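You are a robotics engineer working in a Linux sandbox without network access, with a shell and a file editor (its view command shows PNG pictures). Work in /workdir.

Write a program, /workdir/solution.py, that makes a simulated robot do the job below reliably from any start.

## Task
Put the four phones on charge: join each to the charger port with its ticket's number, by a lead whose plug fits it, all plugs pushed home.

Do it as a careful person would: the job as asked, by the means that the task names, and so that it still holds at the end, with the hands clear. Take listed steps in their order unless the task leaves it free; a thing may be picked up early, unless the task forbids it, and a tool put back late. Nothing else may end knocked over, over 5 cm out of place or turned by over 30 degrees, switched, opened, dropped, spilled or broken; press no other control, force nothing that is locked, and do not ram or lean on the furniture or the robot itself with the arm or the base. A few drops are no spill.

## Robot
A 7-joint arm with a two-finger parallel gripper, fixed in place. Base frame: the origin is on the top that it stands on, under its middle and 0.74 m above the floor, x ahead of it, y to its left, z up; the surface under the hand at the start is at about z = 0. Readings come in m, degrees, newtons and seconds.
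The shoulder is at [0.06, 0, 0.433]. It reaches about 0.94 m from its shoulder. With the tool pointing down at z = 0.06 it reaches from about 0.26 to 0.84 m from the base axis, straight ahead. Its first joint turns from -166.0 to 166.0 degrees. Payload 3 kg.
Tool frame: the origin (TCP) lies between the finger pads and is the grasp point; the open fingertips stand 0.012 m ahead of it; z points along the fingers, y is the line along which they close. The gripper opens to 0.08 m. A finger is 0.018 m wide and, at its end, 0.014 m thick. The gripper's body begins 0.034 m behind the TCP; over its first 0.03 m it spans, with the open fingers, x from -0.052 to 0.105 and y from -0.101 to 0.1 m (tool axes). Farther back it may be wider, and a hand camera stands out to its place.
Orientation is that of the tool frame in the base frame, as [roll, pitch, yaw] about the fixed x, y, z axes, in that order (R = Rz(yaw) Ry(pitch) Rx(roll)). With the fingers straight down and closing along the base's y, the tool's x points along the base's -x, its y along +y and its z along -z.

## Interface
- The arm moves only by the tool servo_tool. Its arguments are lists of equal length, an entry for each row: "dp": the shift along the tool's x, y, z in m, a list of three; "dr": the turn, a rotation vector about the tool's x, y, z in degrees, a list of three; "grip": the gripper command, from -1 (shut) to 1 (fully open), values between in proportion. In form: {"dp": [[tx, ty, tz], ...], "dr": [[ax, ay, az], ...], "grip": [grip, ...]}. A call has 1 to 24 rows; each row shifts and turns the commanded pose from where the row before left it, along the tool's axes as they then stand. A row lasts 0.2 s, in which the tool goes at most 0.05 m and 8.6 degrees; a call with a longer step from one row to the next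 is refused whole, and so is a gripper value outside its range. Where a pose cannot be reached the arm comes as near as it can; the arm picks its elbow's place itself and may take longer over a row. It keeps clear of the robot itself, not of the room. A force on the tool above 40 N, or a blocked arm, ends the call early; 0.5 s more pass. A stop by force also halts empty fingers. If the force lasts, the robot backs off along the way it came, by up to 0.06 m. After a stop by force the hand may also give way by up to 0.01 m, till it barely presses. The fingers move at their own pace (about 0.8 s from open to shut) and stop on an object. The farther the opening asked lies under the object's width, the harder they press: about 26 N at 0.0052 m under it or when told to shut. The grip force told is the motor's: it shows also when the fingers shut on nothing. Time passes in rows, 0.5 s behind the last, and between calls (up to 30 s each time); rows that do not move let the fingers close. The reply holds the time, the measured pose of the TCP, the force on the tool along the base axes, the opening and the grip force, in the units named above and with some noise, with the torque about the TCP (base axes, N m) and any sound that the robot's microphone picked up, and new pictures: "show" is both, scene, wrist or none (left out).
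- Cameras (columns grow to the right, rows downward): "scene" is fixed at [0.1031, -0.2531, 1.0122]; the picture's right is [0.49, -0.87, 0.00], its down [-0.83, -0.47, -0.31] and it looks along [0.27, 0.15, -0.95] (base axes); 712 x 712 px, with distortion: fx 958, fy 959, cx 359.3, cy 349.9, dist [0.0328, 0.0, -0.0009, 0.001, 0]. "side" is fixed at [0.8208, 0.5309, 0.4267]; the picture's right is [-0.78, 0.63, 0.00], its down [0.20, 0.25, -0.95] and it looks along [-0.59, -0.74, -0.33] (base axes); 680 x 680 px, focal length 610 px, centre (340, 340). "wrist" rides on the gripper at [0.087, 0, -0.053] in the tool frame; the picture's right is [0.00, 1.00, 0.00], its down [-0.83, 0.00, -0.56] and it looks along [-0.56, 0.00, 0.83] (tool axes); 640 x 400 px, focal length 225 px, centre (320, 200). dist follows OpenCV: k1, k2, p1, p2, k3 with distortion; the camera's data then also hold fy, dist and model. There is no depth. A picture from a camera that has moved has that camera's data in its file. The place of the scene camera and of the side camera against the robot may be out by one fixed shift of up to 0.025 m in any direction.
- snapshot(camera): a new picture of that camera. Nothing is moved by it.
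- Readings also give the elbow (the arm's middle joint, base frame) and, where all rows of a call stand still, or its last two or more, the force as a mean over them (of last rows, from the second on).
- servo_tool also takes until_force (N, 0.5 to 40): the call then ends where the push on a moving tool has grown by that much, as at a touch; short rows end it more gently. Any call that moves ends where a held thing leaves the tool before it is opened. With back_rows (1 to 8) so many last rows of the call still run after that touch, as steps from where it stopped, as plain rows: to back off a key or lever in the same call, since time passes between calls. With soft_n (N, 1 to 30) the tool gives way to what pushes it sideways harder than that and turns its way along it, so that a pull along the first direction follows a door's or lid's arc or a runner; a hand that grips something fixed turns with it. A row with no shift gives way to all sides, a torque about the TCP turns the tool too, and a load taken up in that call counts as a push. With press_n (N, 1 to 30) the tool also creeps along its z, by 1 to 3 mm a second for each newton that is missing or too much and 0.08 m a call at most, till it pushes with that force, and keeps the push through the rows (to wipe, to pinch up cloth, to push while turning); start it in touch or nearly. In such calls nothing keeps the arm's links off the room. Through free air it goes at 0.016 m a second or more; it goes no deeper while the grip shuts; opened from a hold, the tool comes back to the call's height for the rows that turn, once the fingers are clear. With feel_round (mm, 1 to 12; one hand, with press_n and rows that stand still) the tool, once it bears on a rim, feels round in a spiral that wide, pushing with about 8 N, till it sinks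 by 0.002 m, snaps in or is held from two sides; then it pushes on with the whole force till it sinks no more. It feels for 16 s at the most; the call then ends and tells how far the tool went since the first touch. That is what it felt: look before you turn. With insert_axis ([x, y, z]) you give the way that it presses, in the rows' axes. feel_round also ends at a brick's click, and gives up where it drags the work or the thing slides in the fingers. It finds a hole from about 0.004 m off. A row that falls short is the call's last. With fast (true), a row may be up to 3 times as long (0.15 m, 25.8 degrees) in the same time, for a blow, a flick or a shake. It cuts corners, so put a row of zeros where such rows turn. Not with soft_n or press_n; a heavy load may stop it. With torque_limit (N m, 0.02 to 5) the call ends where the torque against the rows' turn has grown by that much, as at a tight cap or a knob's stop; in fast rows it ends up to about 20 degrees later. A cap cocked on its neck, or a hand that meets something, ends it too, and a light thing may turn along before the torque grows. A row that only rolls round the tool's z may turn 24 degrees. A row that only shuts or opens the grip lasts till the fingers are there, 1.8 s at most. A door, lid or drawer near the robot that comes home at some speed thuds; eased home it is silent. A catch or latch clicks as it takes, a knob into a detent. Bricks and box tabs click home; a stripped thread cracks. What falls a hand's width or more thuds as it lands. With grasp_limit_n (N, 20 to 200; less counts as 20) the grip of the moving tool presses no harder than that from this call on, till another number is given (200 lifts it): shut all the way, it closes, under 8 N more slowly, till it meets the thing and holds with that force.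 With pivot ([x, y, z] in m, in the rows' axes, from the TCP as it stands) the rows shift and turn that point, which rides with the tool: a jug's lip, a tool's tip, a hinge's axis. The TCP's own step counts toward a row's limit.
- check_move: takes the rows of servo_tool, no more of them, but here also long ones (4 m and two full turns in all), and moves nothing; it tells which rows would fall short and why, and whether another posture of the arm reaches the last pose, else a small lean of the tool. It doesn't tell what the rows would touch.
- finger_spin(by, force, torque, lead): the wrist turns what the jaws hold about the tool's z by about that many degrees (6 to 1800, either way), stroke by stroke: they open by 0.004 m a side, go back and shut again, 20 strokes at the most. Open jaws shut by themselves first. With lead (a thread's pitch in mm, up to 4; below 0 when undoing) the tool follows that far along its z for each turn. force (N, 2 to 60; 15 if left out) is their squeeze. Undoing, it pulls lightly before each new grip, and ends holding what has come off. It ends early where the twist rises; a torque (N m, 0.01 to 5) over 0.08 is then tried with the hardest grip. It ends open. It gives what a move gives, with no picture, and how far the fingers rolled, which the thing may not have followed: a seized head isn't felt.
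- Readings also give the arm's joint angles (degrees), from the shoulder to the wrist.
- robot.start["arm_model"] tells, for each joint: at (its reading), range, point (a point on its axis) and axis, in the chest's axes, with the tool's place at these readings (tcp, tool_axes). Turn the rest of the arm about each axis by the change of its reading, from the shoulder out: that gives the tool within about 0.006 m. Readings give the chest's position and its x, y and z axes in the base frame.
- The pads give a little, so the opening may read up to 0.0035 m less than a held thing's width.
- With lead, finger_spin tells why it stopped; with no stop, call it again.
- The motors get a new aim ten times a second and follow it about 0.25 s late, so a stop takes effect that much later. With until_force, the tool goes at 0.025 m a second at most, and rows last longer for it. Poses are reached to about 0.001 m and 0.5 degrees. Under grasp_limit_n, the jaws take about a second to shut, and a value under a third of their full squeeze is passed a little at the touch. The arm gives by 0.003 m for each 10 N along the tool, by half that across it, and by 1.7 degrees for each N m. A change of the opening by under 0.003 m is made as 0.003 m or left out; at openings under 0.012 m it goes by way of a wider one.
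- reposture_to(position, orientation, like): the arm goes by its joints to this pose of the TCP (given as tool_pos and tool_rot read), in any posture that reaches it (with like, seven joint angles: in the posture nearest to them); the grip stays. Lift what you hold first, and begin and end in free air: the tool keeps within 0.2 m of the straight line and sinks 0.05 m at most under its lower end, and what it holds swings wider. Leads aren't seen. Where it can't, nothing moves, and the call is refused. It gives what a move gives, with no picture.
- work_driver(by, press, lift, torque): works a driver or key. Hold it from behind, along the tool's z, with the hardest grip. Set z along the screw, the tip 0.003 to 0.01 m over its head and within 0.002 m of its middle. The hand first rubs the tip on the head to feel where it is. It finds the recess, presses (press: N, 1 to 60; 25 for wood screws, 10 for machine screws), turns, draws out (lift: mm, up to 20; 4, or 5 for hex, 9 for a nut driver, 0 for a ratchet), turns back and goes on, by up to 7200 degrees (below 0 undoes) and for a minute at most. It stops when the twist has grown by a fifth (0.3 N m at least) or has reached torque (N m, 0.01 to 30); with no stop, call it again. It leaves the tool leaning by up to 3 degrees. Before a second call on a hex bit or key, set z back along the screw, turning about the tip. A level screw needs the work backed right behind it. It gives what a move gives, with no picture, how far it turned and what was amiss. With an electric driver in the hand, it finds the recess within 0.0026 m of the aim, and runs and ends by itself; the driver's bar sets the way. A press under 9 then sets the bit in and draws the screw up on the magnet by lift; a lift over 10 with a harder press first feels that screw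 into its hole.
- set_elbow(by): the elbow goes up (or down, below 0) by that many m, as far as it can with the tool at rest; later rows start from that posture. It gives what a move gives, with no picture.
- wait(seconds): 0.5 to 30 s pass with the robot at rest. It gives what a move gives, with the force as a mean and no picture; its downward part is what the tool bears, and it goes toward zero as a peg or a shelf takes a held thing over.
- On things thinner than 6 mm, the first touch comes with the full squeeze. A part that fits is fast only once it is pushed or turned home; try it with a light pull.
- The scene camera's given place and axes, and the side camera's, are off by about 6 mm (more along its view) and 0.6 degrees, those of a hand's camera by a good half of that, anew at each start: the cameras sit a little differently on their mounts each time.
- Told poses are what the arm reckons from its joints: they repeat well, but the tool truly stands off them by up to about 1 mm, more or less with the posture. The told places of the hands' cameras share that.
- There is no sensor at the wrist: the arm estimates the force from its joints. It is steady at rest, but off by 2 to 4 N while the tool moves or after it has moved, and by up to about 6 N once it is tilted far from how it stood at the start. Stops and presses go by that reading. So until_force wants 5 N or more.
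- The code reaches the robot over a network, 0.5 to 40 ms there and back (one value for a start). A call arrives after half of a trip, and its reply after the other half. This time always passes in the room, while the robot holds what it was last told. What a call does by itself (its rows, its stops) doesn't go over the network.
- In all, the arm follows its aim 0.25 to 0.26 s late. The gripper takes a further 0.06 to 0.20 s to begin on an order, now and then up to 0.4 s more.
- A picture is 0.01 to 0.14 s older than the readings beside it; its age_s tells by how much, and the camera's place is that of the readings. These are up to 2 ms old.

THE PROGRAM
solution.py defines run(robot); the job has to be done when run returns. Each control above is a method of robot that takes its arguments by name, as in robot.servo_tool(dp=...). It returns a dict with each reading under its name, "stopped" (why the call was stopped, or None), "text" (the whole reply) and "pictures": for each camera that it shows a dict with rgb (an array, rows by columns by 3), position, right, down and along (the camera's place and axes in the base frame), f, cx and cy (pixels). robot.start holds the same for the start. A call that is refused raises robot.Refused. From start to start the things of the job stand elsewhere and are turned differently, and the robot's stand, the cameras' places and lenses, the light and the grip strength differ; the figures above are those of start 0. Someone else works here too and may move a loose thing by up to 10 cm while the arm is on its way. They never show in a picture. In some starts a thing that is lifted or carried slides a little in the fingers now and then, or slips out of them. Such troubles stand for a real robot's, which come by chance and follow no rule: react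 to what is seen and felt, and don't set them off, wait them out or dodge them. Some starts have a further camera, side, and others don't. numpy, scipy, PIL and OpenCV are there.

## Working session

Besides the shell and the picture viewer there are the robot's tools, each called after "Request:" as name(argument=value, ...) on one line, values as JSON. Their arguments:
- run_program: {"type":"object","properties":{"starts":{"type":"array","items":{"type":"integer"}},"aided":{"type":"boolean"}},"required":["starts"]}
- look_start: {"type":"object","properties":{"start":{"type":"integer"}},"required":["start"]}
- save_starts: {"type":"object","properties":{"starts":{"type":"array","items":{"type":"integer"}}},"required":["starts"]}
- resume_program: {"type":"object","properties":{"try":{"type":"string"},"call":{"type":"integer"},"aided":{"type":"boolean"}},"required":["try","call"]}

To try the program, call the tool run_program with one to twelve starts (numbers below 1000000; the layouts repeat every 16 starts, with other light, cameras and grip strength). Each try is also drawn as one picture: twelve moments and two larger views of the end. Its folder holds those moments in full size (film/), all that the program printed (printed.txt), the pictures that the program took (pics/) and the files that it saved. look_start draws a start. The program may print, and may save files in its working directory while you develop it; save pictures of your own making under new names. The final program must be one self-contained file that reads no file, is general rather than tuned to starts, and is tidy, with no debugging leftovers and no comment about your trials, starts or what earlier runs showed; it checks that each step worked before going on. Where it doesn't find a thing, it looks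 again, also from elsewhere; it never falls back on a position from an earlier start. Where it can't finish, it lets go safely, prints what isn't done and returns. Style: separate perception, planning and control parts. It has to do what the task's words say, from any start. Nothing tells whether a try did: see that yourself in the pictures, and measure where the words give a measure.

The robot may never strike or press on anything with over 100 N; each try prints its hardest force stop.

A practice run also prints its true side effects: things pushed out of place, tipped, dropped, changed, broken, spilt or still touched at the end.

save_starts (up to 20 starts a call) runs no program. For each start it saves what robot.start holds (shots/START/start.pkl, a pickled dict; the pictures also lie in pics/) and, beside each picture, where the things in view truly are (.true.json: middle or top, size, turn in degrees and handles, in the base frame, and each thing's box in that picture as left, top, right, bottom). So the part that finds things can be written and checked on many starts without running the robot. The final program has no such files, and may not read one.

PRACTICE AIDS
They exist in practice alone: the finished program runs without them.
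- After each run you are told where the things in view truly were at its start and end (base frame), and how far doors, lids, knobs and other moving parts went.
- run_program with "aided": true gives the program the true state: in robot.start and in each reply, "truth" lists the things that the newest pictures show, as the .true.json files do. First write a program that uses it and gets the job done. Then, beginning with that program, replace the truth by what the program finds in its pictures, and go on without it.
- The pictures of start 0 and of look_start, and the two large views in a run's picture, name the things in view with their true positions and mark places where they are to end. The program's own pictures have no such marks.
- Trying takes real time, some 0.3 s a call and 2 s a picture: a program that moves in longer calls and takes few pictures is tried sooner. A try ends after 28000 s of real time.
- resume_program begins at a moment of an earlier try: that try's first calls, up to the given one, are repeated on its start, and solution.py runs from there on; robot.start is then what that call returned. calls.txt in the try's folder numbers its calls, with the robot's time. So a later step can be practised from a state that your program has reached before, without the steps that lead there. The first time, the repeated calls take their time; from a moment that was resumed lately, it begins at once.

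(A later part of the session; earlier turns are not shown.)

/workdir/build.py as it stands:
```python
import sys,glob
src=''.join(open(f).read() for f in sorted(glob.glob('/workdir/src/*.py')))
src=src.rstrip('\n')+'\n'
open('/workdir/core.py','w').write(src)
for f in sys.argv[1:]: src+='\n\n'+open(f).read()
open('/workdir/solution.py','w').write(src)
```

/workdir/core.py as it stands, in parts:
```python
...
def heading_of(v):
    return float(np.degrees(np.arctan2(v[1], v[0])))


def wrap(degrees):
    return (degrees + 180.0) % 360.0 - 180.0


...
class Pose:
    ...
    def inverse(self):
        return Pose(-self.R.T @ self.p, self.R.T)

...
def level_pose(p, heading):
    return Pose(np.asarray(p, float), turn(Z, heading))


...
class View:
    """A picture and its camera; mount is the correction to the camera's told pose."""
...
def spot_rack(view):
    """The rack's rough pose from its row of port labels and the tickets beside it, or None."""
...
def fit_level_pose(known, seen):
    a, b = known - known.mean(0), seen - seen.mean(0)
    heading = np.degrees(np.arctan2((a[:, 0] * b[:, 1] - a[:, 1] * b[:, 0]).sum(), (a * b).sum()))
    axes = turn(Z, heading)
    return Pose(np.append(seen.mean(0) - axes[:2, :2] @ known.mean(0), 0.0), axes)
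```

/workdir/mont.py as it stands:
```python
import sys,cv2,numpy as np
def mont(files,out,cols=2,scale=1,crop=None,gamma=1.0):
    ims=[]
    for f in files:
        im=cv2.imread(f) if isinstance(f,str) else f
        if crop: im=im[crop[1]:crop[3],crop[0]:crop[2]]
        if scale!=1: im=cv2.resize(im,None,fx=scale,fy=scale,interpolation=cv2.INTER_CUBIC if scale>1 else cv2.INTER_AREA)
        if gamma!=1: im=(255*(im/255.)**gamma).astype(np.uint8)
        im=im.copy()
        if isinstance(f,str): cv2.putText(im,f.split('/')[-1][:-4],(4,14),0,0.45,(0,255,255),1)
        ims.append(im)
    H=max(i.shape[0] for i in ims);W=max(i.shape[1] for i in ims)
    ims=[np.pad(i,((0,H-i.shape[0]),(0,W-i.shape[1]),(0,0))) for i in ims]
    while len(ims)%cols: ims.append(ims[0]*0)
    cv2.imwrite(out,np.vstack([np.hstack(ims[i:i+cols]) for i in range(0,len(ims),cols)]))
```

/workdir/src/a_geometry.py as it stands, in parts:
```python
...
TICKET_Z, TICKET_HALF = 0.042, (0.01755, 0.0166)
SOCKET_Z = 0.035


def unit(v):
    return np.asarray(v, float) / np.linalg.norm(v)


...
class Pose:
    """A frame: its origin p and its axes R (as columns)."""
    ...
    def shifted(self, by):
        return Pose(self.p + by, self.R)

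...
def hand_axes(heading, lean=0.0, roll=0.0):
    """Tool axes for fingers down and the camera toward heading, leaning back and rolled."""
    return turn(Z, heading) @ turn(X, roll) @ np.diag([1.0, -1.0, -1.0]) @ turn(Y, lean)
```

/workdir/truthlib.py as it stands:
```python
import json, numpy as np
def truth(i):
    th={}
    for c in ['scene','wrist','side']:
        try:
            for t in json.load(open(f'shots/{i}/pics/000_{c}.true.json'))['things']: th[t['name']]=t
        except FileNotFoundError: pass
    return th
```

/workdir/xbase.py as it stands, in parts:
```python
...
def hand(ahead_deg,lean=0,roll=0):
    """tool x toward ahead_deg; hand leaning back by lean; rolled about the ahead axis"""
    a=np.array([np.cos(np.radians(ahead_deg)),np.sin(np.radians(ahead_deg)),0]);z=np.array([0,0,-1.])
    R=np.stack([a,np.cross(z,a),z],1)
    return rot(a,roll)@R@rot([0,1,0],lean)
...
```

View /workdir/dbg/allscene.png

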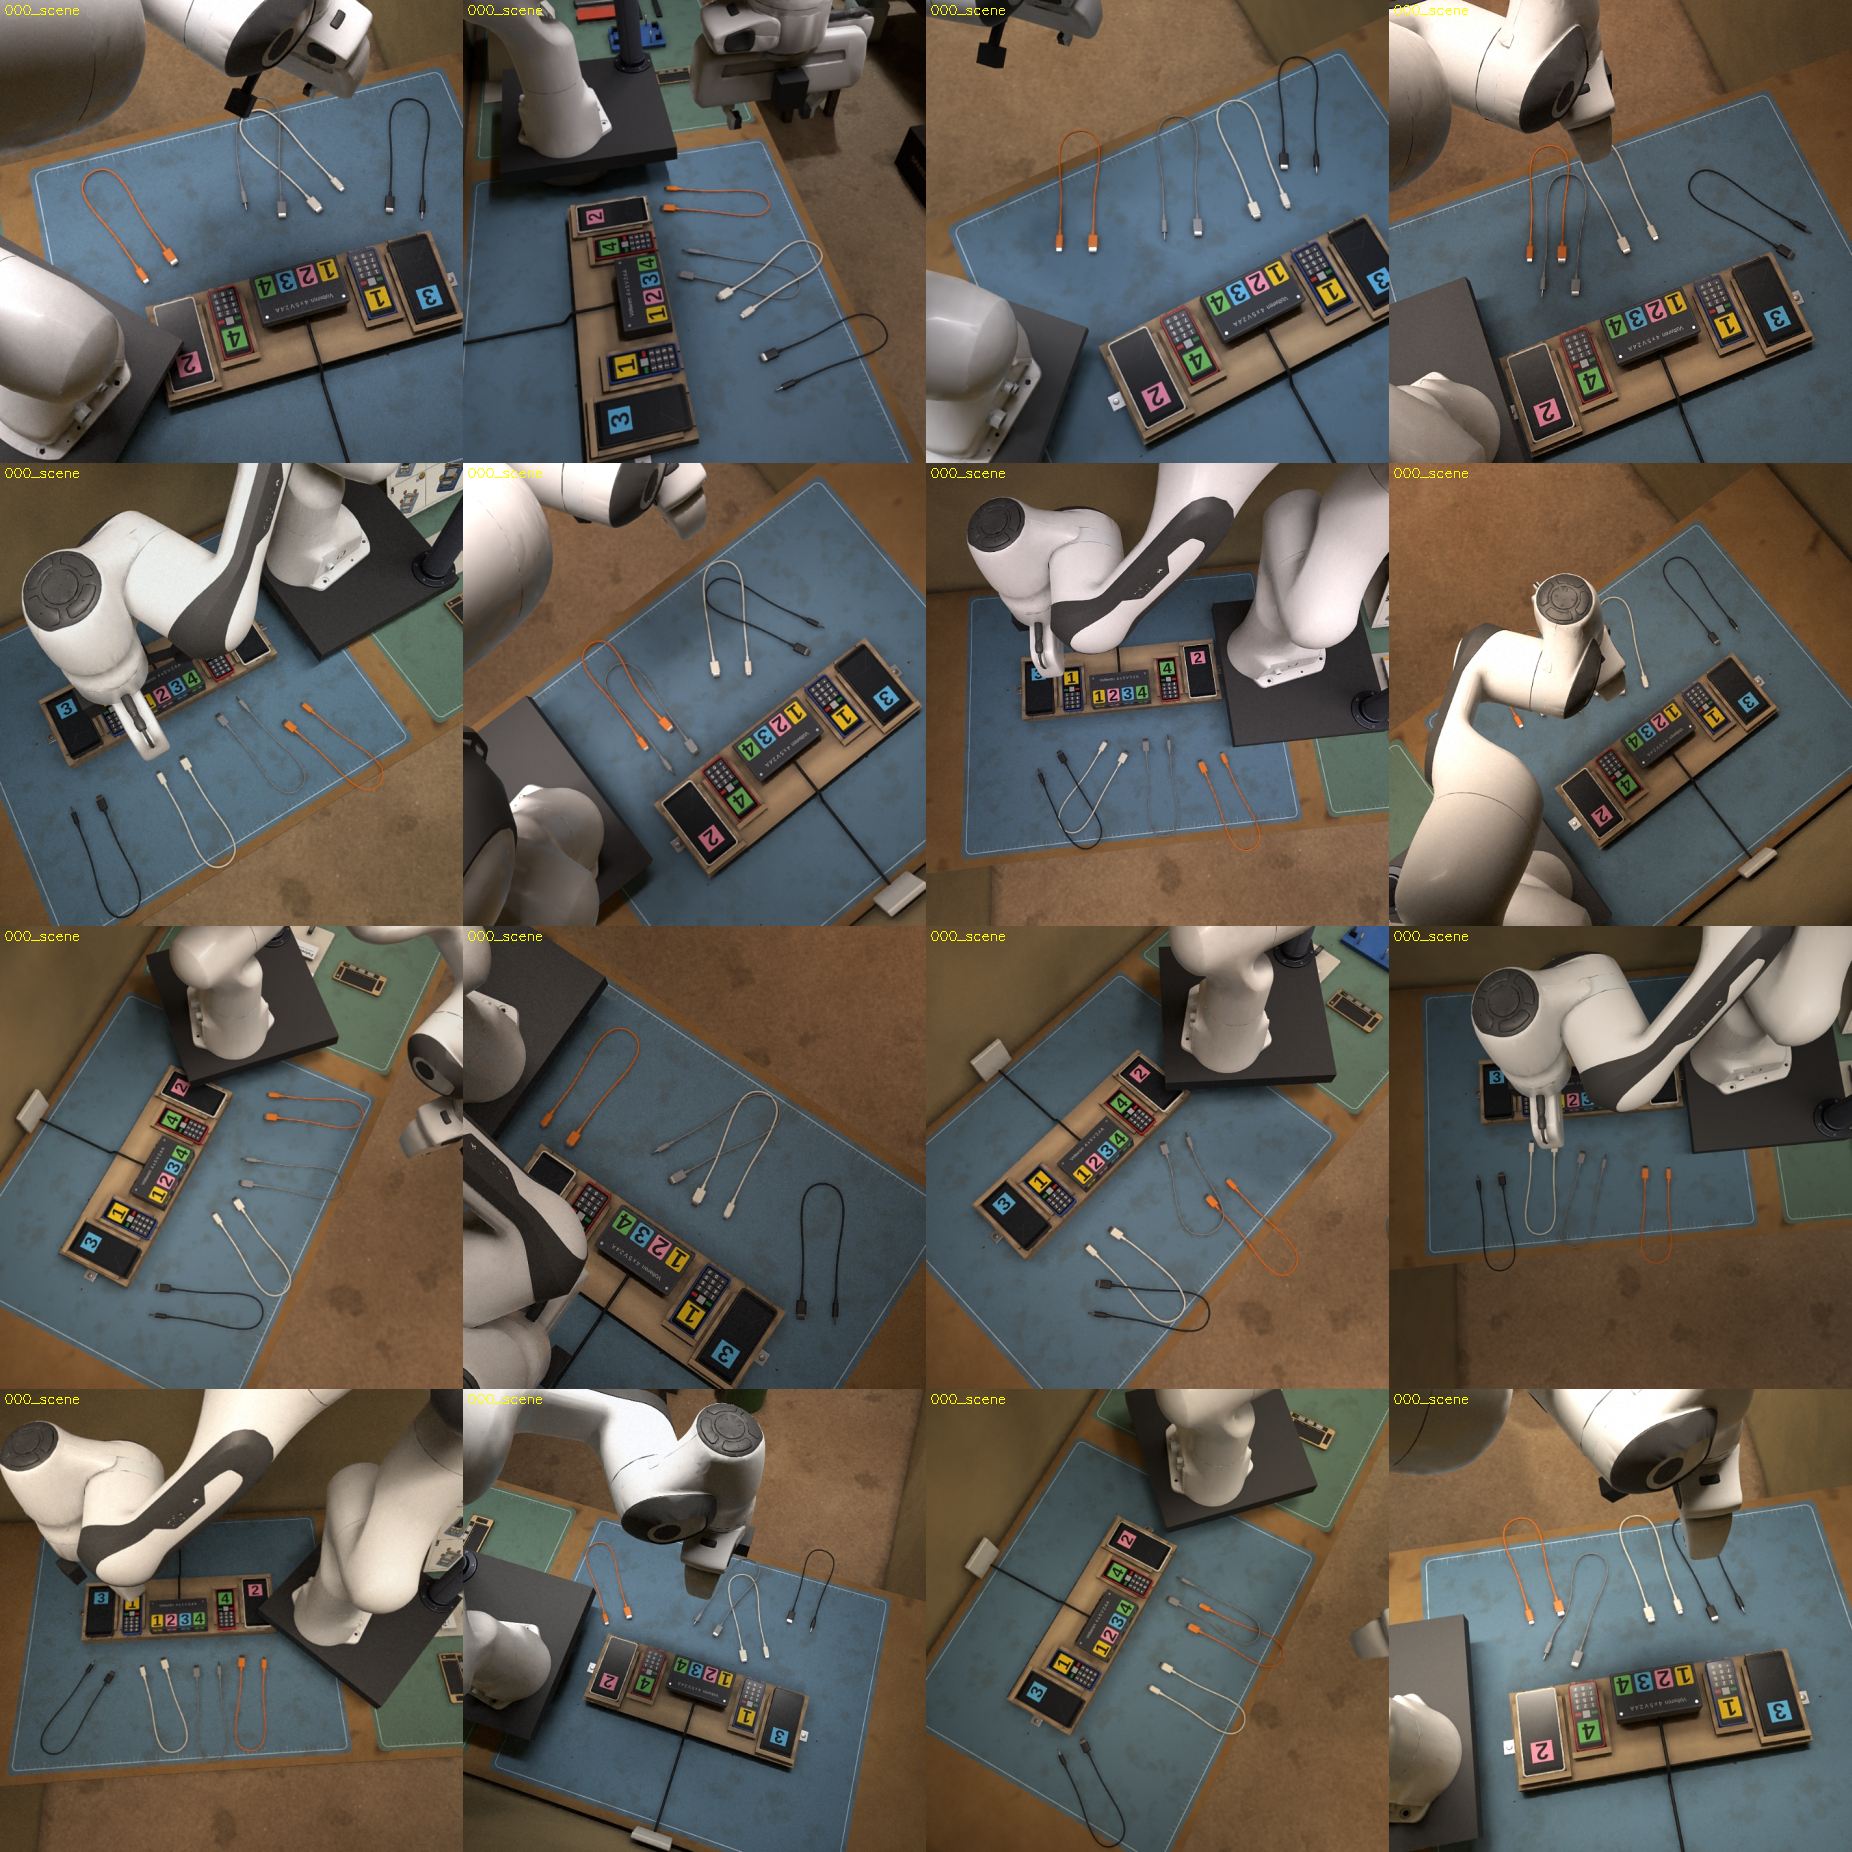

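```bash
cd /workdir && python3 -c "
from truthlib import truth
from core import *
import numpy as np
for i in range(16):
    t=truth(i)
    ph={k.split()[0]:v for k,v in t.items() if 'phone' in k}
    X0={'black':(0.197,-0.069),'blue':(.118,-0.056),'red':(-.118,-0.056),'white':(-.197,-.069)}
    ks=[k for k in X0 if k in ph]
    P=fit_level_pose(np.array([X0[k] for k in ks]),np.array([ph[k]['centre'][:2] for k in ks]))
    h=heading_of(P.R[:,0])
    s=f'{i:2d} O={P.p[0]:.3f},{P.p[1]:.3f} h={h:.0f} '
    for k,v in sorted(t.items()):
        if 'plug' in k:
            q=P.inverse()(v['centre']); s+=f' {k.split()[0][:2]}{k.split()[1][0].upper()}({q[0]*1000:.0f},{q[1]*1000:.0f},{wrap(v[\"yaw\"]+90-h+90):.0f})'
    print(s)
"
```

```text
 0 O=0.336,-0.216 h=-45  blR(255,52,-23) blW(204,76,-23) grR(-37,150,-5) grW(21,117,-13) orF(-240,67,20) orW(-186,86,20) whF(126,134,24) whW(76,109,24)
 1 O=0.440,0.135 h=0  blR(189,163,11) blW(133,154,11) grR(-101,71,-23) grW(-48,51,-26) orF(-272,65,-16) orW(-218,48,-16) whF(48,140,25) whW(4,110,22)/workdir/core.py:204: RuntimeWarning: Mean of empty slice.
  a, b = known - known.mean(0), seen - seen.mean(0)
numpy/_core/_methods.py:144: RuntimeWarning: invalid value encountered in scalar divide
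  ret = ret.dtype.type(ret / rcount)
Traceback (most recent call last):
  File "<string>", line 10, in <module>
    P=fit_level_pose(np.array([X0[k] for k in ks]),np.array([ph[k]['centre'][:2] for k in ks]))
  File "/workdir/core.py", line 205, in fit_level_pose
    heading = np.degrees(np.arctan2((a[:, 0] * b[:, 1] - a[:, 1] * b[:, 0]).sum(), (a * b).sum()))
                                     ~^^^^^^
IndexError: too many indices for array: array is 1-dimensional, but 2 were indexed
```

```bash
cd /workdir && cat >> truthlib.py <<'E'

from core import fit_level_pose, heading_of, wrap, level_pose, spot_rack, View
RACKS={0:(0.336,-0.216,-45),1:(.44,.135,0),4:(.44,.135,0),7:(.44,.135,0),13:(.44,.135,0),15:(.44,.085,0),5:(.44,-.065,0),9:(.44,-.065,0),3:(.39,.085,0),6:(.39,.085,0),11:(.39,.085,0),12:(.301,-.251,-45),
 2:(.336,-.316,-45),8:(.336,-.216,-45),10:(.301,-.216,-45),14:(.336,-.266,-45)}
def rack_true(i):
    x,y,h=RACKS[i%16]; return level_pose([x,y,0],h)
E
python3 -c "
from truthlib import *
from core import *
import numpy as np
for i in range(16):
    t=truth(i)
    P=rack_true(i);h=heading_of(P.R[:,0])
    s=f'{i:2d} O={P.p[0]:.3f},{P.p[1]:.3f} h={h:.0f} '
    for k,v in sorted(t.items()):
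        if 'plug' in k:
            q=P.inverse()(v['centre']); s+=f' {k.split()[0][:2]}{k.split()[1][0].upper()}({q[0]*1000:.0f},{q[1]*1000:.0f},{wrap(v[\"yaw\"]+90-h+90):.0f})'
    print(s, [ (k.split()[0],np.round(P.inverse()(v['centre'])*1000)[:2].tolist()) for k,v in t.items() if 'phone' in k][:1])
"
```

```text
 0 O=0.336,-0.216 h=-45  blR(255,52,-23) blW(204,76,-23) grR(-37,150,-5) grW(21,117,-13) orF(-240,67,20) orW(-186,86,20) whF(126,134,24) whW(76,109,24) [('blue', [118.0, -56.0])]
 1 O=0.440,0.135 h=0  blR(189,163,11) blW(133,154,11) grR(-101,71,-23) grW(-48,51,-26) orF(-272,65,-16) orW(-218,48,-16) whF(48,140,25) whW(4,110,22) [('red', [-118.0, -56.0])]
 2 O=0.336,-0.316 h=-45  blR(206,98,-29) blW(158,127,-29) grR(-83,109,-25) grW(-31,88,-25) orF(-250,167,-26) orW(-201,141,-26) whF(123,64,-9) whW(67,71,-9) []
 3 O=0.390,0.085 h=0  blR(319,32,34) blW(271,3,34) grR(-138,99,-24) grW(-86,78,-24) orF(-140,164,-22) orW(-88,142,-22) whF(72,121,3) whW(16,117,3) [('red', [-118.0, -56.0])]
 4 O=0.440,0.135 h=0  blR(277,94,-4) blW(222,100,-4) grR(-124,61,9) grW(-69,72,9) orF(-238,139,17) orW(-184,155,17) whF(97,115,1) whW(41,113,1) [('blue', [118.0, -56.0])]
 5 O=0.440,-0.065 h=0  blR(195,85,26) blW(144,63,25) grR(-183,43,-1) grW(-127,47,-2) orF(-195,107,-2) orW(-140,107,5) whF(48,96,-34) whW(-2,133,-28) []
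 6 O=0.390,0.085 h=0  blR(207,144,19) blW(155,105,27) grR(-102,98,-1) grW(-46,99,-1) orF(-231,149,16) orW(-177,163,16) whF(58,89,-35) whW(12,120,-34) [('blue', [118.0, -56.0])]
 7 O=0.440,0.135 h=0  blR(293,56,-2) blW(237,61,-2) grR(-103,120,7) grW(-47,129,7) orF(-221,175,-7) orW(-166,167,-7) whF(55,77,-23) whW(4,98,-23) [('red', [-118.0, -56.0])]
 8 O=0.336,-0.216 h=-45  blR(262,89,20) blW(208,74,20) grR(-123,110,17) grW(-70,129,17) orF(-289,91,20) orW(-236,109,20) whF(31,106,-30) whW(-18,133,-30) []
 9 O=0.440,-0.065 h=0  blR(313,51,30) blW(264,25,30) grR(-75,113,-27) grW(-24,90,-26) orF(-265,44,-1) orW(-209,42,-1) whF(76,92,9) whW(21,83,7) [('red', [-118.0, -56.0])]
10 O=0.301,-0.216 h=-45  blR(244,156,35) blW(196,127,35) grR(-137,49,-30) grW(-88,24,-30) orF(-124,181,-6) orW(-69,173,-6) whF(169,62,0) whW(111,74,9) []
11 O=0.390,0.085 h=0  blR(262,147,5) blW(206,144,5) grR(-40,123,-18) grW(14,108,-18) orF(-192,166,-7) orW(-136,159,-7) whF(132,71,-6) whW(76,75,-6) [('blue', [118.0, -56.0])]
12 O=0.301,-0.251 h=-45  blR(224,69,-31) blW(177,99,-31) grR(-94,94,1) grW(-38,98,1) orF(-206,87,-7) orW(-150,79,-7) whF(93,88,15) whW(40,72,15) [('blue', [118.0, -56.0])]
13 O=0.440,0.135 h=0  blR(218,182,-4) blW(162,188,-4) grR(-54,112,-15) grW(2,100,-14) orF(-271,45,36) orW(-224,77,36) whF(125,84,26) whW(76,58,26) [('red', [-118.0, -56.0])]
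14 O=0.336,-0.266 h=-45  blR(310,-4,-34) blW(265,30,-34) grR(-169,45,-1) grW(-113,47,-1) orF(-135,117,1) orW(-79,116,1) whF(86,105,-1) whW(29,105,-1) []
15 O=0.440,0.085 h=0  blR(190,110,11) blW(135,102,11) grR(-171,81,-27) grW(-120,57,-27) orF(-197,152,9) orW(-141,159,9) whF(76,127,6) whW(21,119,6) [('blue', [118.0, -56.0])]
```

```bash
cd /workdir && python3 -c "
import pickle,numpy as np
L=pickle.load(open('runs/002_start4/log.pkl','rb'))
k=0
for tag,l in L:
    for c,p in (l.get('pictures') or {}).items():
        if c=='wrist': print(k,tag,np.round(p['position'],3),np.round(p['along'],2)); k+=1
print(l.keys()); print(p.keys())
"; ls runs/002_start4/pics | head -50
```

```text
0 over [0.442 0.21  0.342] [-0.   -0.01 -1.  ]
1 snap [0.442 0.21  0.342] [-0.   -0.01 -1.  ]
2 top [0.441 0.118 0.213] [ 0.   -0.01 -1.  ]
3 front [0.442 0.235 0.161] [ 0.   -0.27 -0.96]
4 front2 [0.441 0.174 0.149] [ 0.   -0.27 -0.96]
5 front3 [0.442 0.231 0.146] [-0.01 -0.51 -0.86]
6 front [0.601 0.236 0.162] [ 0.   -0.28 -0.96]
7 front2 [0.6   0.174 0.15 ] [ 0.   -0.26 -0.96]
8 front3 [0.603 0.232 0.146] [-0.01 -0.51 -0.86]
9 front [0.3   0.234 0.159] [ 0.01 -0.28 -0.96]
10 front2 [0.302 0.175 0.15 ] [-0.   -0.27 -0.96]
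11 front3 [0.302 0.231 0.146] [-0.   -0.51 -0.86]
12 plug [0.664 0.224 0.133] [-0.   -0.02 -1.  ]
13 plug [0.718 0.219 0.134] [-0.   -0.01 -1.  ]
14 plug [0.537 0.238 0.132] [ 0.01 -0.01 -1.  ]
15 plug [0.483 0.237 0.133] [ 0.   -0.02 -1.  ]
16 plug [0.317 0.186 0.134] [-0.   -0.01 -1.  ]
17 grip [0.443 0.259 0.193] [-0.01 -0.01 -1.  ]
18 grip [0.443 0.259 0.193] [-0.01 -0.01 -1.  ]
dict_keys(['stopped', 'text', 'time', 'tool_pos', 'tool_rot', 'wrist_force', 'mean force', 'wrist_torque', 'gripper_width', 'finger_force', 'joint angles', 'elbow', "joints allow a turn about the tool's z of", 'chest position', 'chest axes', 'truth', 'pictures'])
dict_keys(['position', 'right', 'down', 'along', 'f', 'cx', 'cy', 'age_s', 'rgb'])
000_scene.json
000_scene.png
000_side.json
000_side.png
000_wrist.json
000_wrist.png
001_scene.json
001_scene.png
001_wrist.json
001_wrist.png
002_wrist.json
002_wrist.png
003_wrist.json
003_wrist.png
004_wrist.json
004_wrist.png
005_wrist.json
005_wrist.png
006_wrist.json
006_wrist.png
007_wrist.json
007_wrist.png
009_wrist.json
009_wrist.png
010_wrist.json
010_wrist.png
011_wrist.json
011_wrist.png
012_wrist.json
012_wrist.png
014_wrist.json
014_wrist.png
015_wrist.json
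015_wrist.png
016_wrist.json
016_wrist.png
017_wrist.json
017_wrist.png
019_wrist.json
019_wrist.png
020_wrist.json
020_wrist.png
022_scene.json
022_scene.png
022_wrist.json
022_wrist.png
023_side.json
023_side.png
024_wrist.json
024_wrist.png
```

```bash
cd /workdir && python3 -c "
import pickle,numpy as np
from mont import mont
L=pickle.load(open('runs/002_start4/log.pkl','rb'))
P=[p['rgb'][...,::-1] for tag,l in L for c,p in (l.get('pictures') or {}).items() if c=='wrist']
mont([P[i] for i in (2,5,8,11,12,16)],'dbg/a.png',cols=2,scale=1.25)
"
```

```text
(no output)
```

View /workdir/dbg/a.png

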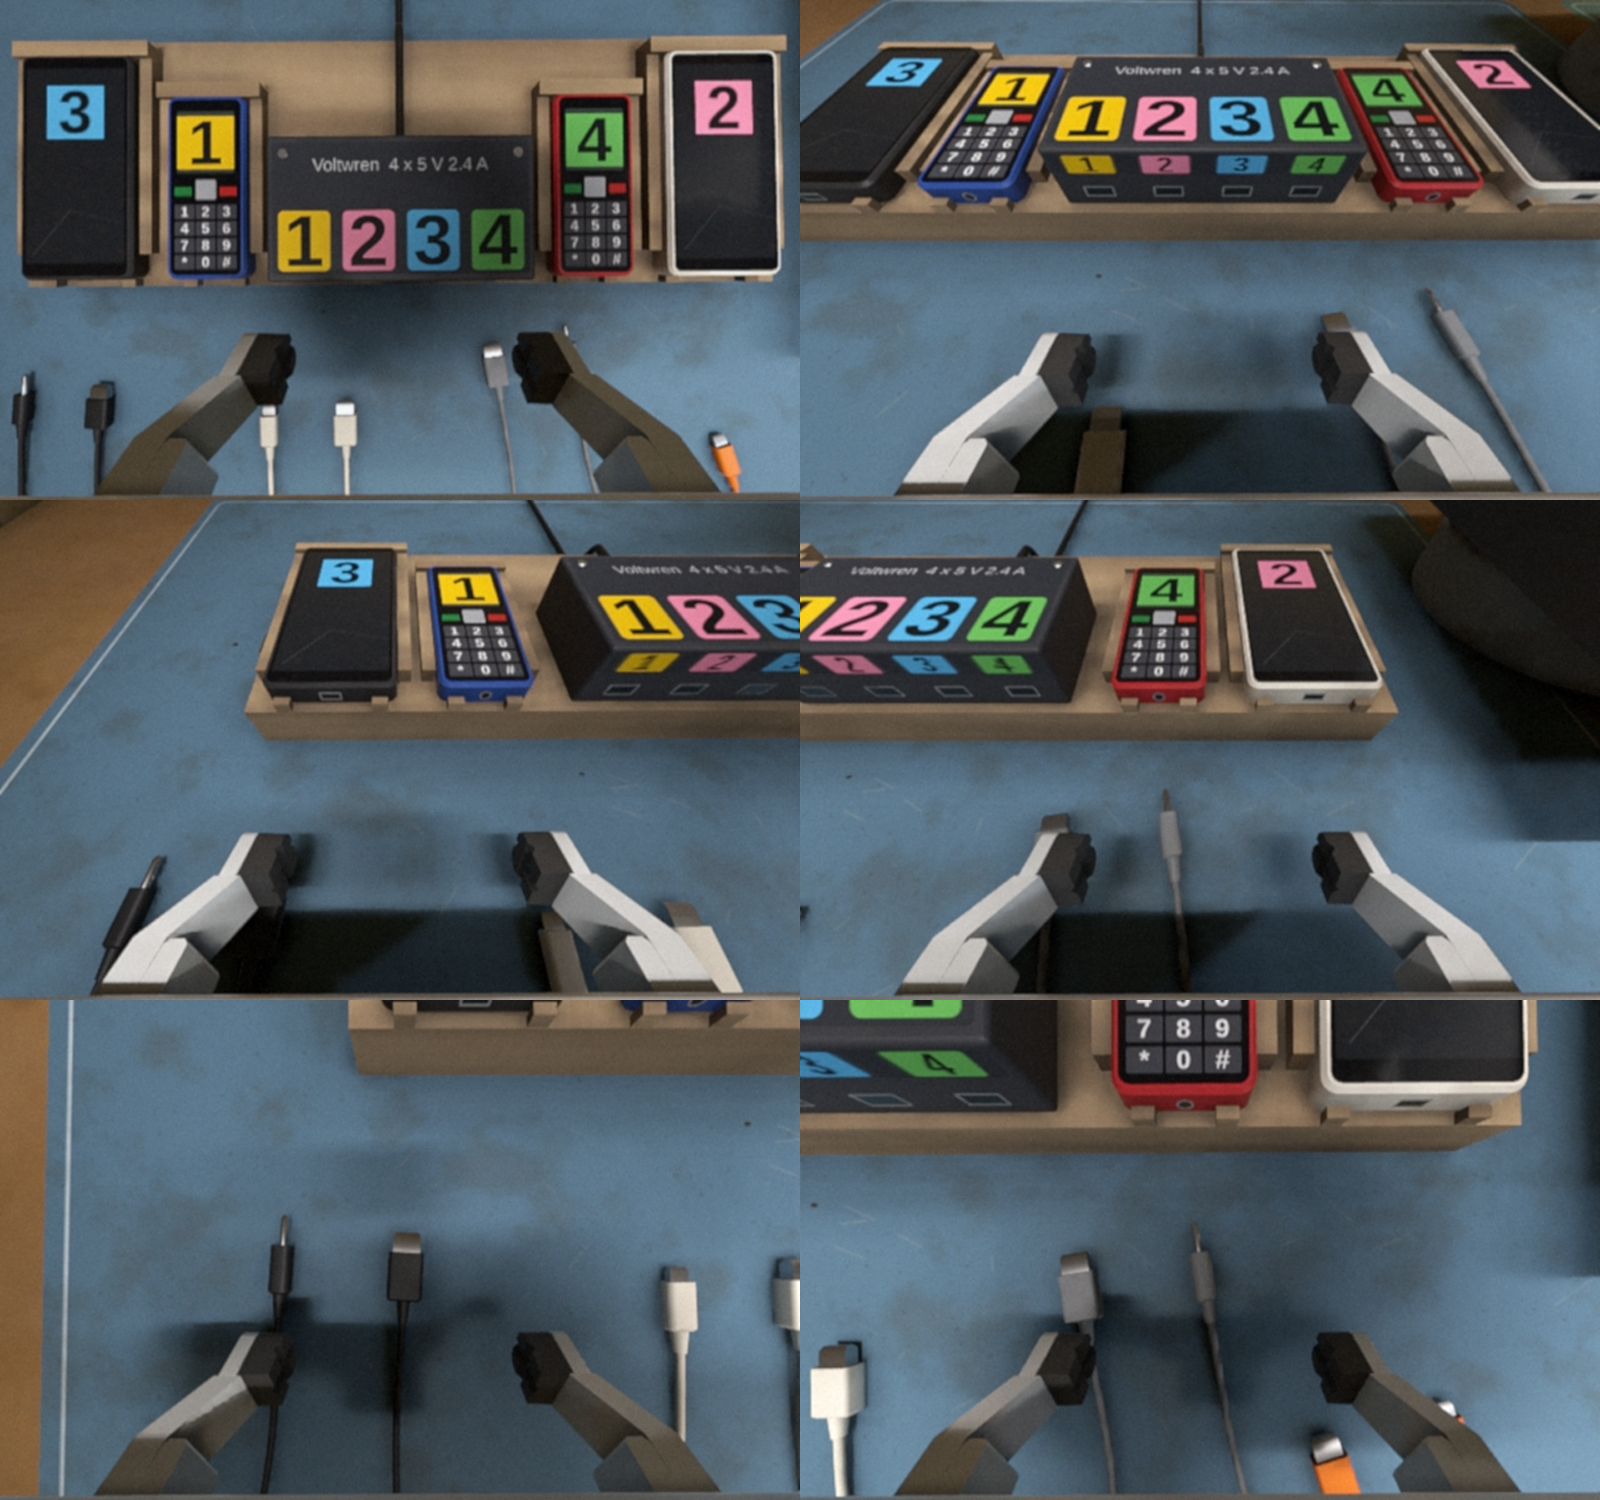

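```bash
cd /workdir && cat x3.py | head -70; grep -v -e 'settle' -e TRUTH runs/004_start4/log.txt | cut -c1-230 | sed -n 8,50p
```

```text
def run(robot):
    x=X(robot)
    try:
        O=np.array([0.44,0.135,0])
        R=hand(-90,20)
        for name,port in [('white flat plug',O+[0.197,0,0.035]),('grey round plug',O+[-0.118,0,0.035]),('grey wide plug',O+[-0.051,0,0.0385])]:
            f=pick(x,name);L=TIP[name.split()[1]]
            home=port-R@f
            x.exact(home+[0,0.035,0],R,'standoff',show='wrist');x.show_truth(name)
            for dx,dz in [(0,0),(1,0),(-1,0),(0,1),(0,-1),(2,0),(-2,0),(0,2),(0,-2),(3,0),(0,3)]:
                x.exact(home+[dx/1000,L+0.002,dz/1000],R,'near');p0=x.p;F0=np.array(x.last['wrist_force'])
                x.shift([0,-0.0075,0],'probe',n=5,still=2)
                x.pr('RES',name,dx,dz,'from',(p0-home)*1000,'to',(x.p-home)*1000,'depth %.1f'%((home[1]+L-x.p[1])*1000),'F',np.array(x.last['wrist_force'])-F0,x.last.get('heard'))
                x.shift([0,0.012,0],'back',n=3,still=1)
            x.exact(home+[0,0.035,0],R,'standoff',show='wrist');x.show_truth(name)
            x.exact(home+[0.002,L+0.002,0.002],R,'near')
            x.servo([[0,0,0]]*6,[[0,0,0]]*6,'RES feel',press_n=20,feel_round=5,insert_axis=(R.T@[0,-1,0]).tolist(),show='wrist');x.show_truth(name)
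            x.pr('RES off',(x.p-home)*1000)
            x.setgrip(0.020)
            x.shift([0,0.02,0.05],'lift',n=2,still=1,show='both');x.show_truth(name)
    finally: x.save()
standoff t 9.4 [0.6371, 0.1822, 0.0459] [-179.9, -19.8, -90.0] F [-0.5, 1.4, 0.3] w 0.0109 27.8  
     | stops so far: 1, the hardest at 40 N
     | stops so far: 1, the hardest at 40 N
standoff fine t 11.5 [0.6368, 0.1826, 0.0459] [179.9, -20.3, -90.3] F [-0.8, 0.9, 0.2] w 0.0109 28.2  
     | stops so far: 1, the hardest at 40 N
near t 12.2 [0.6378, 0.1566, 0.0465] [-179.8, -19.7, -89.9] F [-0.4, 1.9, -0.2] w 0.0109 28.1  
     | stops so far: 1, the hardest at 40 N
     | stops so far: 1, the hardest at 40 N
near fine t 14.3 [0.637, 0.1553, 0.0459] [-179.9, -19.8, -89.9] F [-0.4, 1.9, -0.3] w 0.0109 27.6  
     | stops so far: 1, the hardest at 40 N
probe t 16.2 [0.6362, 0.1526, 0.0463] [-179.7, -19.4, -89.8] F [0.3, 10.1, -0.6] w 0.0109 27.6  
     | stops so far: 1, the hardest at 40 N
RES white flat plug 0 0 from [ 0.      7.6381 -0.0443] to [-0.8     4.9381  0.3557] depth 1.3 F [ 0.7  8.2 -0.3] None
back t 17.6 [0.637, 0.1601, 0.0454] [179.9, -20.2, -89.8] F [-0.5, 1.0, 0.3] w 0.0109 28.1  
     | stops so far: 1, the hardest at 40 N
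near t 18.3 [0.6374, 0.1556, 0.0455] [-179.8, -19.8, -90.0] F [-0.6, 1.5, 0.0] w 0.0109 28.3  
     | stops so far: 1, the hardest at 40 N
     | stops so far: 1, the hardest at 40 N
near fine t 20.4 [0.6381, 0.1559, 0.0466] [180.0, -20.0, -90.3] F [-0.2, 0.6, -0.5] w 0.0109 27.5  
     | stops so far: 1, the hardest at 40 N
probe t 22.3 [0.6381, 0.1516, 0.0469] [180.0, -19.7, -90.1] F [-1.3, 7.0, -1.1] w 0.0109 27.8  
     | stops so far: 1, the hardest at 40 N
RES white flat plug 1 0 from [1.1    8.2381 0.6557] to [1.1    3.9381 0.9557] depth 2.3 F [-1.1  6.4 -0.6] None
back t 23.6 [0.6377, 0.1606, 0.0463] [-180.0, -20.0, -90.2] F [-0.3, 0.8, 0.5] w 0.0109 27.7  
     | stops so far: 1, the hardest at 40 N
near t 24.3 [0.6366, 0.1559, 0.0462] [-180.0, -20.0, -90.3] F [-0.5, 0.8, 0.6] w 0.0109 28.2  
     | stops so far: 1, the hardest at 40 N
     | stops so far: 1, the hardest at 40 N
near fine t 26.4 [0.6364, 0.1559, 0.0459] [180.0, -20.0, -89.8] F [-0.2, 0.8, 0.7] w 0.0109 27.8  
     | stops so far: 1, the hardest at 40 N
probe t 28.3 [0.6361, 0.151, 0.0459] [-179.9, -19.8, -89.7] F [1.0, 7.2, 0.2] w 0.0109 27.9  
     | stops so far: 1, the hardest at 40 N
RES white flat plug -1 0 from [-0.6     8.2381 -0.0443] to [-0.9     3.3381 -0.0443] depth 2.9 F [ 1.2  6.4 -0.5] None
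back t 29.7 [0.6358, 0.1604, 0.0457] [180.0, -20.0, -89.7] F [-0.7, 0.0, 1.1] w 0.0109 28.2  
     | stops so far: 1, the hardest at 40 N
near t 30.4 [0.6373, 0.1555, 0.0467] [180.0, -20.0, -90.3] F [-0.4, 0.5, 0.3] w 0.0109 28.3  
     | stops so far: 1, the hardest at 40 N
     | stops so far: 1, the hardest at 40 N
near fine t 32.5 [0.6375, 0.1558, 0.0474] [180.0, -20.0, -89.7] F [-0.4, 0.9, -0.1] w 0.0109 27.9  
     | stops so far: 1, the hardest at 40 N
probe t 34.4 [0.6366, 0.1506, 0.0468] [180.0, -19.8, -89.7] F [0.3, 6.6, -1.3] w 0.0109 27.8  
     | stops so far: 1, the hardest at 40 N
RES white flat plug 0 1 from [0.5    8.1381 1.4557] to [-0.4     2.9381  0.8557] depth 3.3 F [ 0.7  5.7 -1.2] None
```

```bash
cd /workdir && cut -c1-250 runs/006_start11/log.txt | sed -n 1,28p; grep -m3 -B1 -A2 'push' runs/005_start11/log.txt | cut -c1-300
```

```text
VARIANT 34 3 0.0325 0.006
over t 19.6 [0.601, 0.1188, 0.0569] [146.1, -2.1, -88.2] F [-2.0, -0.9, -0.3] w 0.0238 0.1  
regrip t 20.4 [0.5909, 0.1178, 0.0397] [146.0, -2.6, -88.3] F [-0.3, -0.4, -0.1] w 0.0238 0.1  
regrip settle t 21.2 [0.5908, 0.1179, 0.0398] [146.0, -2.6, -88.3] F [-0.4, -0.4, -0.2] w 0.0238 0.0  
regrip fine t 22.4 [0.5908, 0.1179, 0.0398] [146.0, -2.6, -88.3] F [-0.4, -0.4, -0.2] w 0.0238 0.1  
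grip t 23.5 [0.5909, 0.1179, 0.0398] [146.0, -2.6, -88.2] F [-0.2, -0.4, -0.3] w 0.0047 35.5  
   TRUTH white flat plug [0.587, 0.098, 0.034] 179.0 92 [0.03, 0.039]
pull t 26.0 [0.5902, 0.1531, 0.0395] [146.0, -2.6, -88.3] F [-0.9, -0.7, -1.3] w 0.0047 36.0  
     | heard: pop
   TRUTH white flat plug [0.587, 0.133, 0.034] 180.0 92 [0.03, 0.039]
waited t 30.2 [0.5903, 0.153, 0.0396] [146.0, -2.6, -88.3] F [-0.8, -0.6, -1.5] w 0.0047 35.9  
   TRUTH white flat plug [0.587, 0.133, 0.034] -180.0 92 [0.03, 0.039]
near t 30.9 [0.5905, 0.1277, 0.0395] [146.0, -2.5, -88.3] F [-0.2, -0.7, -0.2] w 0.0047 35.7  
near settle t 31.8 [0.5905, 0.1274, 0.0393] [146.0, -2.6, -88.2] F [-0.2, -0.7, -0.2] w 0.0047 36.1  
near fine t 32.9 [0.5913, 0.1266, 0.0401] [146.0, -2.6, -88.3] F [0.1, -1.1, -0.1] w 0.0047 36.7  
push t 35.5 [0.5903, 0.1169, 0.0402] [146.0, -2.4, -88.1] F [-0.2, 0.0, 0.1] w 0.0047 36.0 STOP stopped in row 10: the force on the tool changed by as much as was asked; the commanded pose now lies on the row's line, as far along as the tool got
     | heard: snap
off [-0.6 -1.   0.4]
   TRUTH white flat plug [0.587, 0.097, 0.035] -180.0 91 [0.031, 0.039]
grip t 36.4 [0.5915, 0.1165, 0.04] [146.0, -2.4, -88.1] F [-0.7, -1.3, 0.1] w 0.0196 0.1  
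lift t 37.3 [0.6023, 0.1174, 0.0567] [146.0, -2.4, -88.1] F [-0.5, 0.2, -0.7] w 0.0196 0.1  
   TRUTH white flat plug [0.588, 0.097, 0.035] 180.0 91 [0.031, 0.039]
VARIANT 34 10 0.0325 0.007
over t 38.1 [0.6017, 0.1222, 0.0578] [145.6, -8.3, -84.6] F [-0.1, -0.2, -0.2] w 0.0196 0.1  
regrip t 38.9 [0.5907, 0.1194, 0.0401] [145.7, -8.3, -84.5] F [-0.2, 0.0, -0.3] w 0.0196 0.1  
regrip settle t 39.8 [0.5912, 0.1194, 0.04] [145.6, -8.3, -84.5] F [-0.3, 0.1, -0.3] w 0.0196 0.1  
regrip fine t 40.9 [0.5911, 0.1182, 0.0409] [145.6, -8.3, -84.5] F [-0.2, 0.2, -0.4] w 0.0196 0.0  
grip t 41.8 [0.591, 0.1183, 0.0408] [145.6, -8.3, -84.1] F [-0.3, 0.6, -0.5] w 0.0045 35.6  
   TRUTH white flat plug [0.588, 0.107, 0.034] 180.0 90 [0.03, 0.038]
push t 14.5 [0.5867, 0.0972, 0.047] [-179.6, -9.5, -89.9] F [1.4, 2.5, -1.0] w 0.0108 35.7 STOP stopped in row 11: the force on the tool changed by as much as was asked; the commanded pose now lies on the row's line, as far along as the tool got
     | heard: snap
off [-0.3    -0.4029 -0.2441]
--
   TRUTH white flat plug [0.193, 0.108, 0.034] -179.0 91 [0.029, 0.039]
push t 37.9 [0.1972, 0.1107, 0.0409] [145.3, -11.9, -81.6] F [-0.3, 0.0, -0.4] w 0.009 36.2 STOP stopped in row 7: the force on the tool changed by as much as was asked; the commanded pose now lies on the row's line, as far along as the tool got
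off [-0.1211  3.6294 -0.5063]
   TRUTH white flat plug [0.193, 0.103, 0.034] -178.0 93 [0.028, 0.04]
```

```bash
cd /workdir && cat > src/g_arm.py <<'E'
# ======================================================================================
# Control: the arm
# ======================================================================================

class Arm:
    """Straight moves, the fingers and pictures. Keeps track of the pose last commanded."""

    def __init__(self, robot):
        self.robot, self.reading = robot, robot.start
        self.aim, self.gap = self.pose, FULL_OPENING
        self.mount = np.zeros(6)

    @property
    def pose(self):
        axes = Rotation.from_euler("xyz", self.reading["tool_rot"], degrees=True).as_matrix()
        return Pose(np.array(self.reading["tool_pos"], float), axes)

    @property
    def opening(self):
        return self.reading["gripper_width"]

    def rows(self, goals, step, swing):
        rows, start = [], self.aim
        for goal in goals:
            for end in by_the_front(start, goal):
                change = Rotation.from_matrix(start.R.T @ end.R).as_rotvec()
                shift = end.p - start.p
                count = int(np.ceil(max(1, np.linalg.norm(shift) / step, np.degrees(np.linalg.norm(change)) / swing)))
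                for k in range(count):
                    axes = start.R @ Rotation.from_rotvec(change * k / count).as_matrix()
                    rows.append(np.append(axes.T @ shift, np.degrees(change)) / count)
                start = end
        return rows

    def arguments(self, rows):
        return dict(dp=[row[:3].tolist() for row in rows], dr=[row[3:].tolist() for row in rows],
                    grip=[float(np.clip(2 * self.gap / FULL_OPENING - 1, -1, 1))] * len(rows))

    def can_reach(self, *goals):
        rows = self.rows(goals, 0.05, 8.5)
        for stretch in (2, 4, 8):
            if len(rows) > 24:
                rows = self.rows(goals, 0.05 * stretch, 8.5 * stretch)
        try:
            return "every row is in reach" in self.robot.check_move(**self.arguments(rows))["text"]
        except self.robot.Refused:
            return False

    def move(self, *goals, step=0.04, swing=8.0, rest=0, **options):
        """Goes through the goals in straight lines; tells whether it got to the last one."""
        rows = self.rows(goals, step, swing) + [np.zeros(6)] * rest
        for first in range(0, len(rows), 24):
            self.reading = self.robot.servo_tool(**self.arguments(rows[first:first + 24]), **options)
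            if self.reading["stopped"]:
                break
        error = self.pose.inverse() * goals[-1]
        arrived = (not self.reading["stopped"] and np.linalg.norm(error.p) < 0.003
                   and Rotation.from_matrix(error.R).magnitude() < np.radians(2))
        self.aim = goals[-1] if arrived else self.pose
        return arrived

    def push(self, way, force, step=0.002):
        """Goes along way until the force has grown by that much; tells whether it did."""
        start = self.aim
        self.move(start.shifted(way), step=step, until_force=force)
        if self.reading["stopped"]:
            self.aim = start.shifted(unit(way) * ((self.pose.p - start.p) @ unit(way)))
        return bool(self.reading["stopped"])

    def set_fingers(self, gap):
        self.gap = gap
        self.reading = self.robot.servo_tool(**self.arguments([np.zeros(6)]))

    def heard(self, sound):
        return sound in str(self.reading.get("heard"))

    def look(self):
        picture = self.robot.snapshot(camera="wrist")["pictures"]["wrist"]
        return View(picture, self.pose, self.opening, self.mount)
E
python3 - <<'E'
import re
s=open('/workdir/src/a_geometry.py').read()
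s=s.replace('''SOCKET_Z = 0.035
''','''SOCKET_Z = 0.035

# The hand, in the tool frame.
FULL_OPENING = 0.08
CAMERA_AT = np.array([0.087, 0.0, -0.053])
''')
s=s.rstrip('\n')+'''


def wrist_turn(pose):
    """How far the camera is turned from facing the robot, which is the middle of the wrist's range."""
    return wrap(heading_of(np.cross(Z, pose.R[:, 1])) - heading_of(pose.p) - 180.0)


def by_the_front(start, goal):
    """The goal, behind a waypoint if the short way round would pass the end of the wrist's range."""
    swing = wrist_turn(goal) - wrist_turn(start)
    if abs(swing) < 130:
        return [goal]
    middle = (start.p + goal.p) / 2
    middle[2] = max(start.p[2], goal.p[2])
    return [Pose(middle, hand_axes(heading_of(middle) + 180.0 + wrist_turn(start) + swing / 2, 15.0)), goal]


def camera_pose(at, heading, lean):
    """The tool pose that puts the hand camera at a point."""
    axes = hand_axes(heading, lean)
    return Pose(np.asarray(at, float) - axes @ CAMERA_AT, axes)


'''
open('/workdir/src/a_geometry.py','w').write(s)
E
python3 build.py && python3 -c "
from core import *
from xbase import hand
print(np.round(hand_axes(-90,10,-34)-hand(-90,10,-34),6).max())
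for h in (180,-90,-45,90): print(h, wrist_turn(Pose(np.array([.5,0,.1]),hand_axes(h,20,30))))
print(hand_axes(-90,10,-34))
"
cat > devlog.py <<'E'
import pickle as _pickle
class Logged:
    def __init__(s,robot):
        s.r=robot;s.start=robot.start;s.Refused=robot.Refused;s.log=[('start','',robot.start)];s.tag='';s.txt=[];s.npic=0;s.n=0
    def pr(s,*a): s.txt.append(' '.join(map(str,a)))
    def __getattr__(s,name):
        f=getattr(s.r,name)
        def call(**k):
            l=f(**k);s.n+=1
            if name=='check_move':
                s.lastcheck=l['text'];return l
            s.log.append((name,s.tag,l))
            if 'tool_pos' in l and name!='snapshot':
                s.pr(s.n,s.tag,'t',l['time'],l['tool_pos'],l['tool_rot'],'F',l['wrist_force'],'w',l['gripper_width'],l.get('heard') or '',(l['stopped'] or '')[:70])
            else: s.pr(s.n,s.tag,name)
            return l
        return call
    def truth(s,name):
        for _,_,l in s.log[::-1]:
            for t in l.get('truth') or []:
                if t['name']==name: return t
    def save(s):
        _pickle.dump(s.log,open('log.pkl','wb'));open('log.txt','w').write('\n'.join(s.txt)+'\n')
E
cat > x6.py <<'E'
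RACKS=[(0.336,-0.216,-45),(.44,.135,0),(.44,.085,0),(.44,-.065,0),(.39,.085,0),(.301,-.251,-45)]
def run(robot):
    r=Logged(robot);arm=Arm(r)
    try:
        rack=None
        for c in ('wrist','scene','side'):
            if rack is None and c in robot.start['pictures']: rack=spot_rack(View(robot.start['pictures'][c]))
        if rack is None:
            arm.move(Pose(np.array([.45,.3,.4]),hand_axes(180)))
            rack=spot_rack(View(r.snapshot(camera='scene')['pictures']['scene']))
        def view(tag,at,yaw,lean):
            r.tag=tag
            g=rack*camera_pose(at,-90+yaw,lean)
            if not arm.can_reach(g): r.pr('NOREACH',tag,r.lastcheck[:200]);return
            arm.move(g,rest=1);return arm.look()
        v=view('A',(0,-.02,.26),0,34)
        rack=spot_rack(v) or rack
        r.pr('RACK',rack.p,heading_of(rack.R[:,0]))
        view('B',(.10,-.04,.20),-60,25)
        view('C',(-.04,-.04,.20),30,25)
        view('E',(-.11,.10,.17),0,52)
        view('D',(.14,.10,.17),0,52)
        view('S2',(.16,.10,.26),0,34)
        view('S1',(-.10,.10,.26),0,34)
        h=heading_of(rack.R[:,0])
        for name in ['orange wide','orange flat','grey round','grey wide','white wide','white flat','black wide','black round']:
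            t=r.truth(name+' plug')
            if t is None: r.pr('UNSEEN',name);continue
            c=rack.inverse()(t['centre']);yaw=wrap(t['yaw']+90-h+90)
            if t['centre'][0]<.27: continue
            view(name,(c[0],c[1],.15),yaw,34)
        r.tag='over';arm.move(rack*Pose(np.array([-.10,.08,.15]),hand_axes(-90,10)))
        arm.set_fingers(0.02)
        for lean in (0,10,20,30):
            s=''
            for roll in (14,22,28,34,40):
                R=hand_axes(-90,lean,-roll);p=np.array([-.197,.0325-.0015,.035])-R[:,2]*.0065
                goals=[rack*Pose(p+d,R) for d in ([.04,.04,.03],[0,.02,0],[0,0,0])]
                ok=arm.can_reach(*goals);s+=f' {roll}:{"ok" if ok else "--"}'
                if not ok and roll==34: r.pr('   ',r.lastcheck[:300].replace('\n',' '))
            r.pr('WHITE lean',lean,s)
    finally: r.save()
E
python3 build.py devlog.py x6.py
```

```text
0.0
180 0.0
-90 90.0
-45 135.0
90 -90.00000000000001
[[ 0.0971 -0.829  -0.5507]
 [-0.9848 -0.     -0.1736]
 [ 0.144   0.5592 -0.8164]]
```

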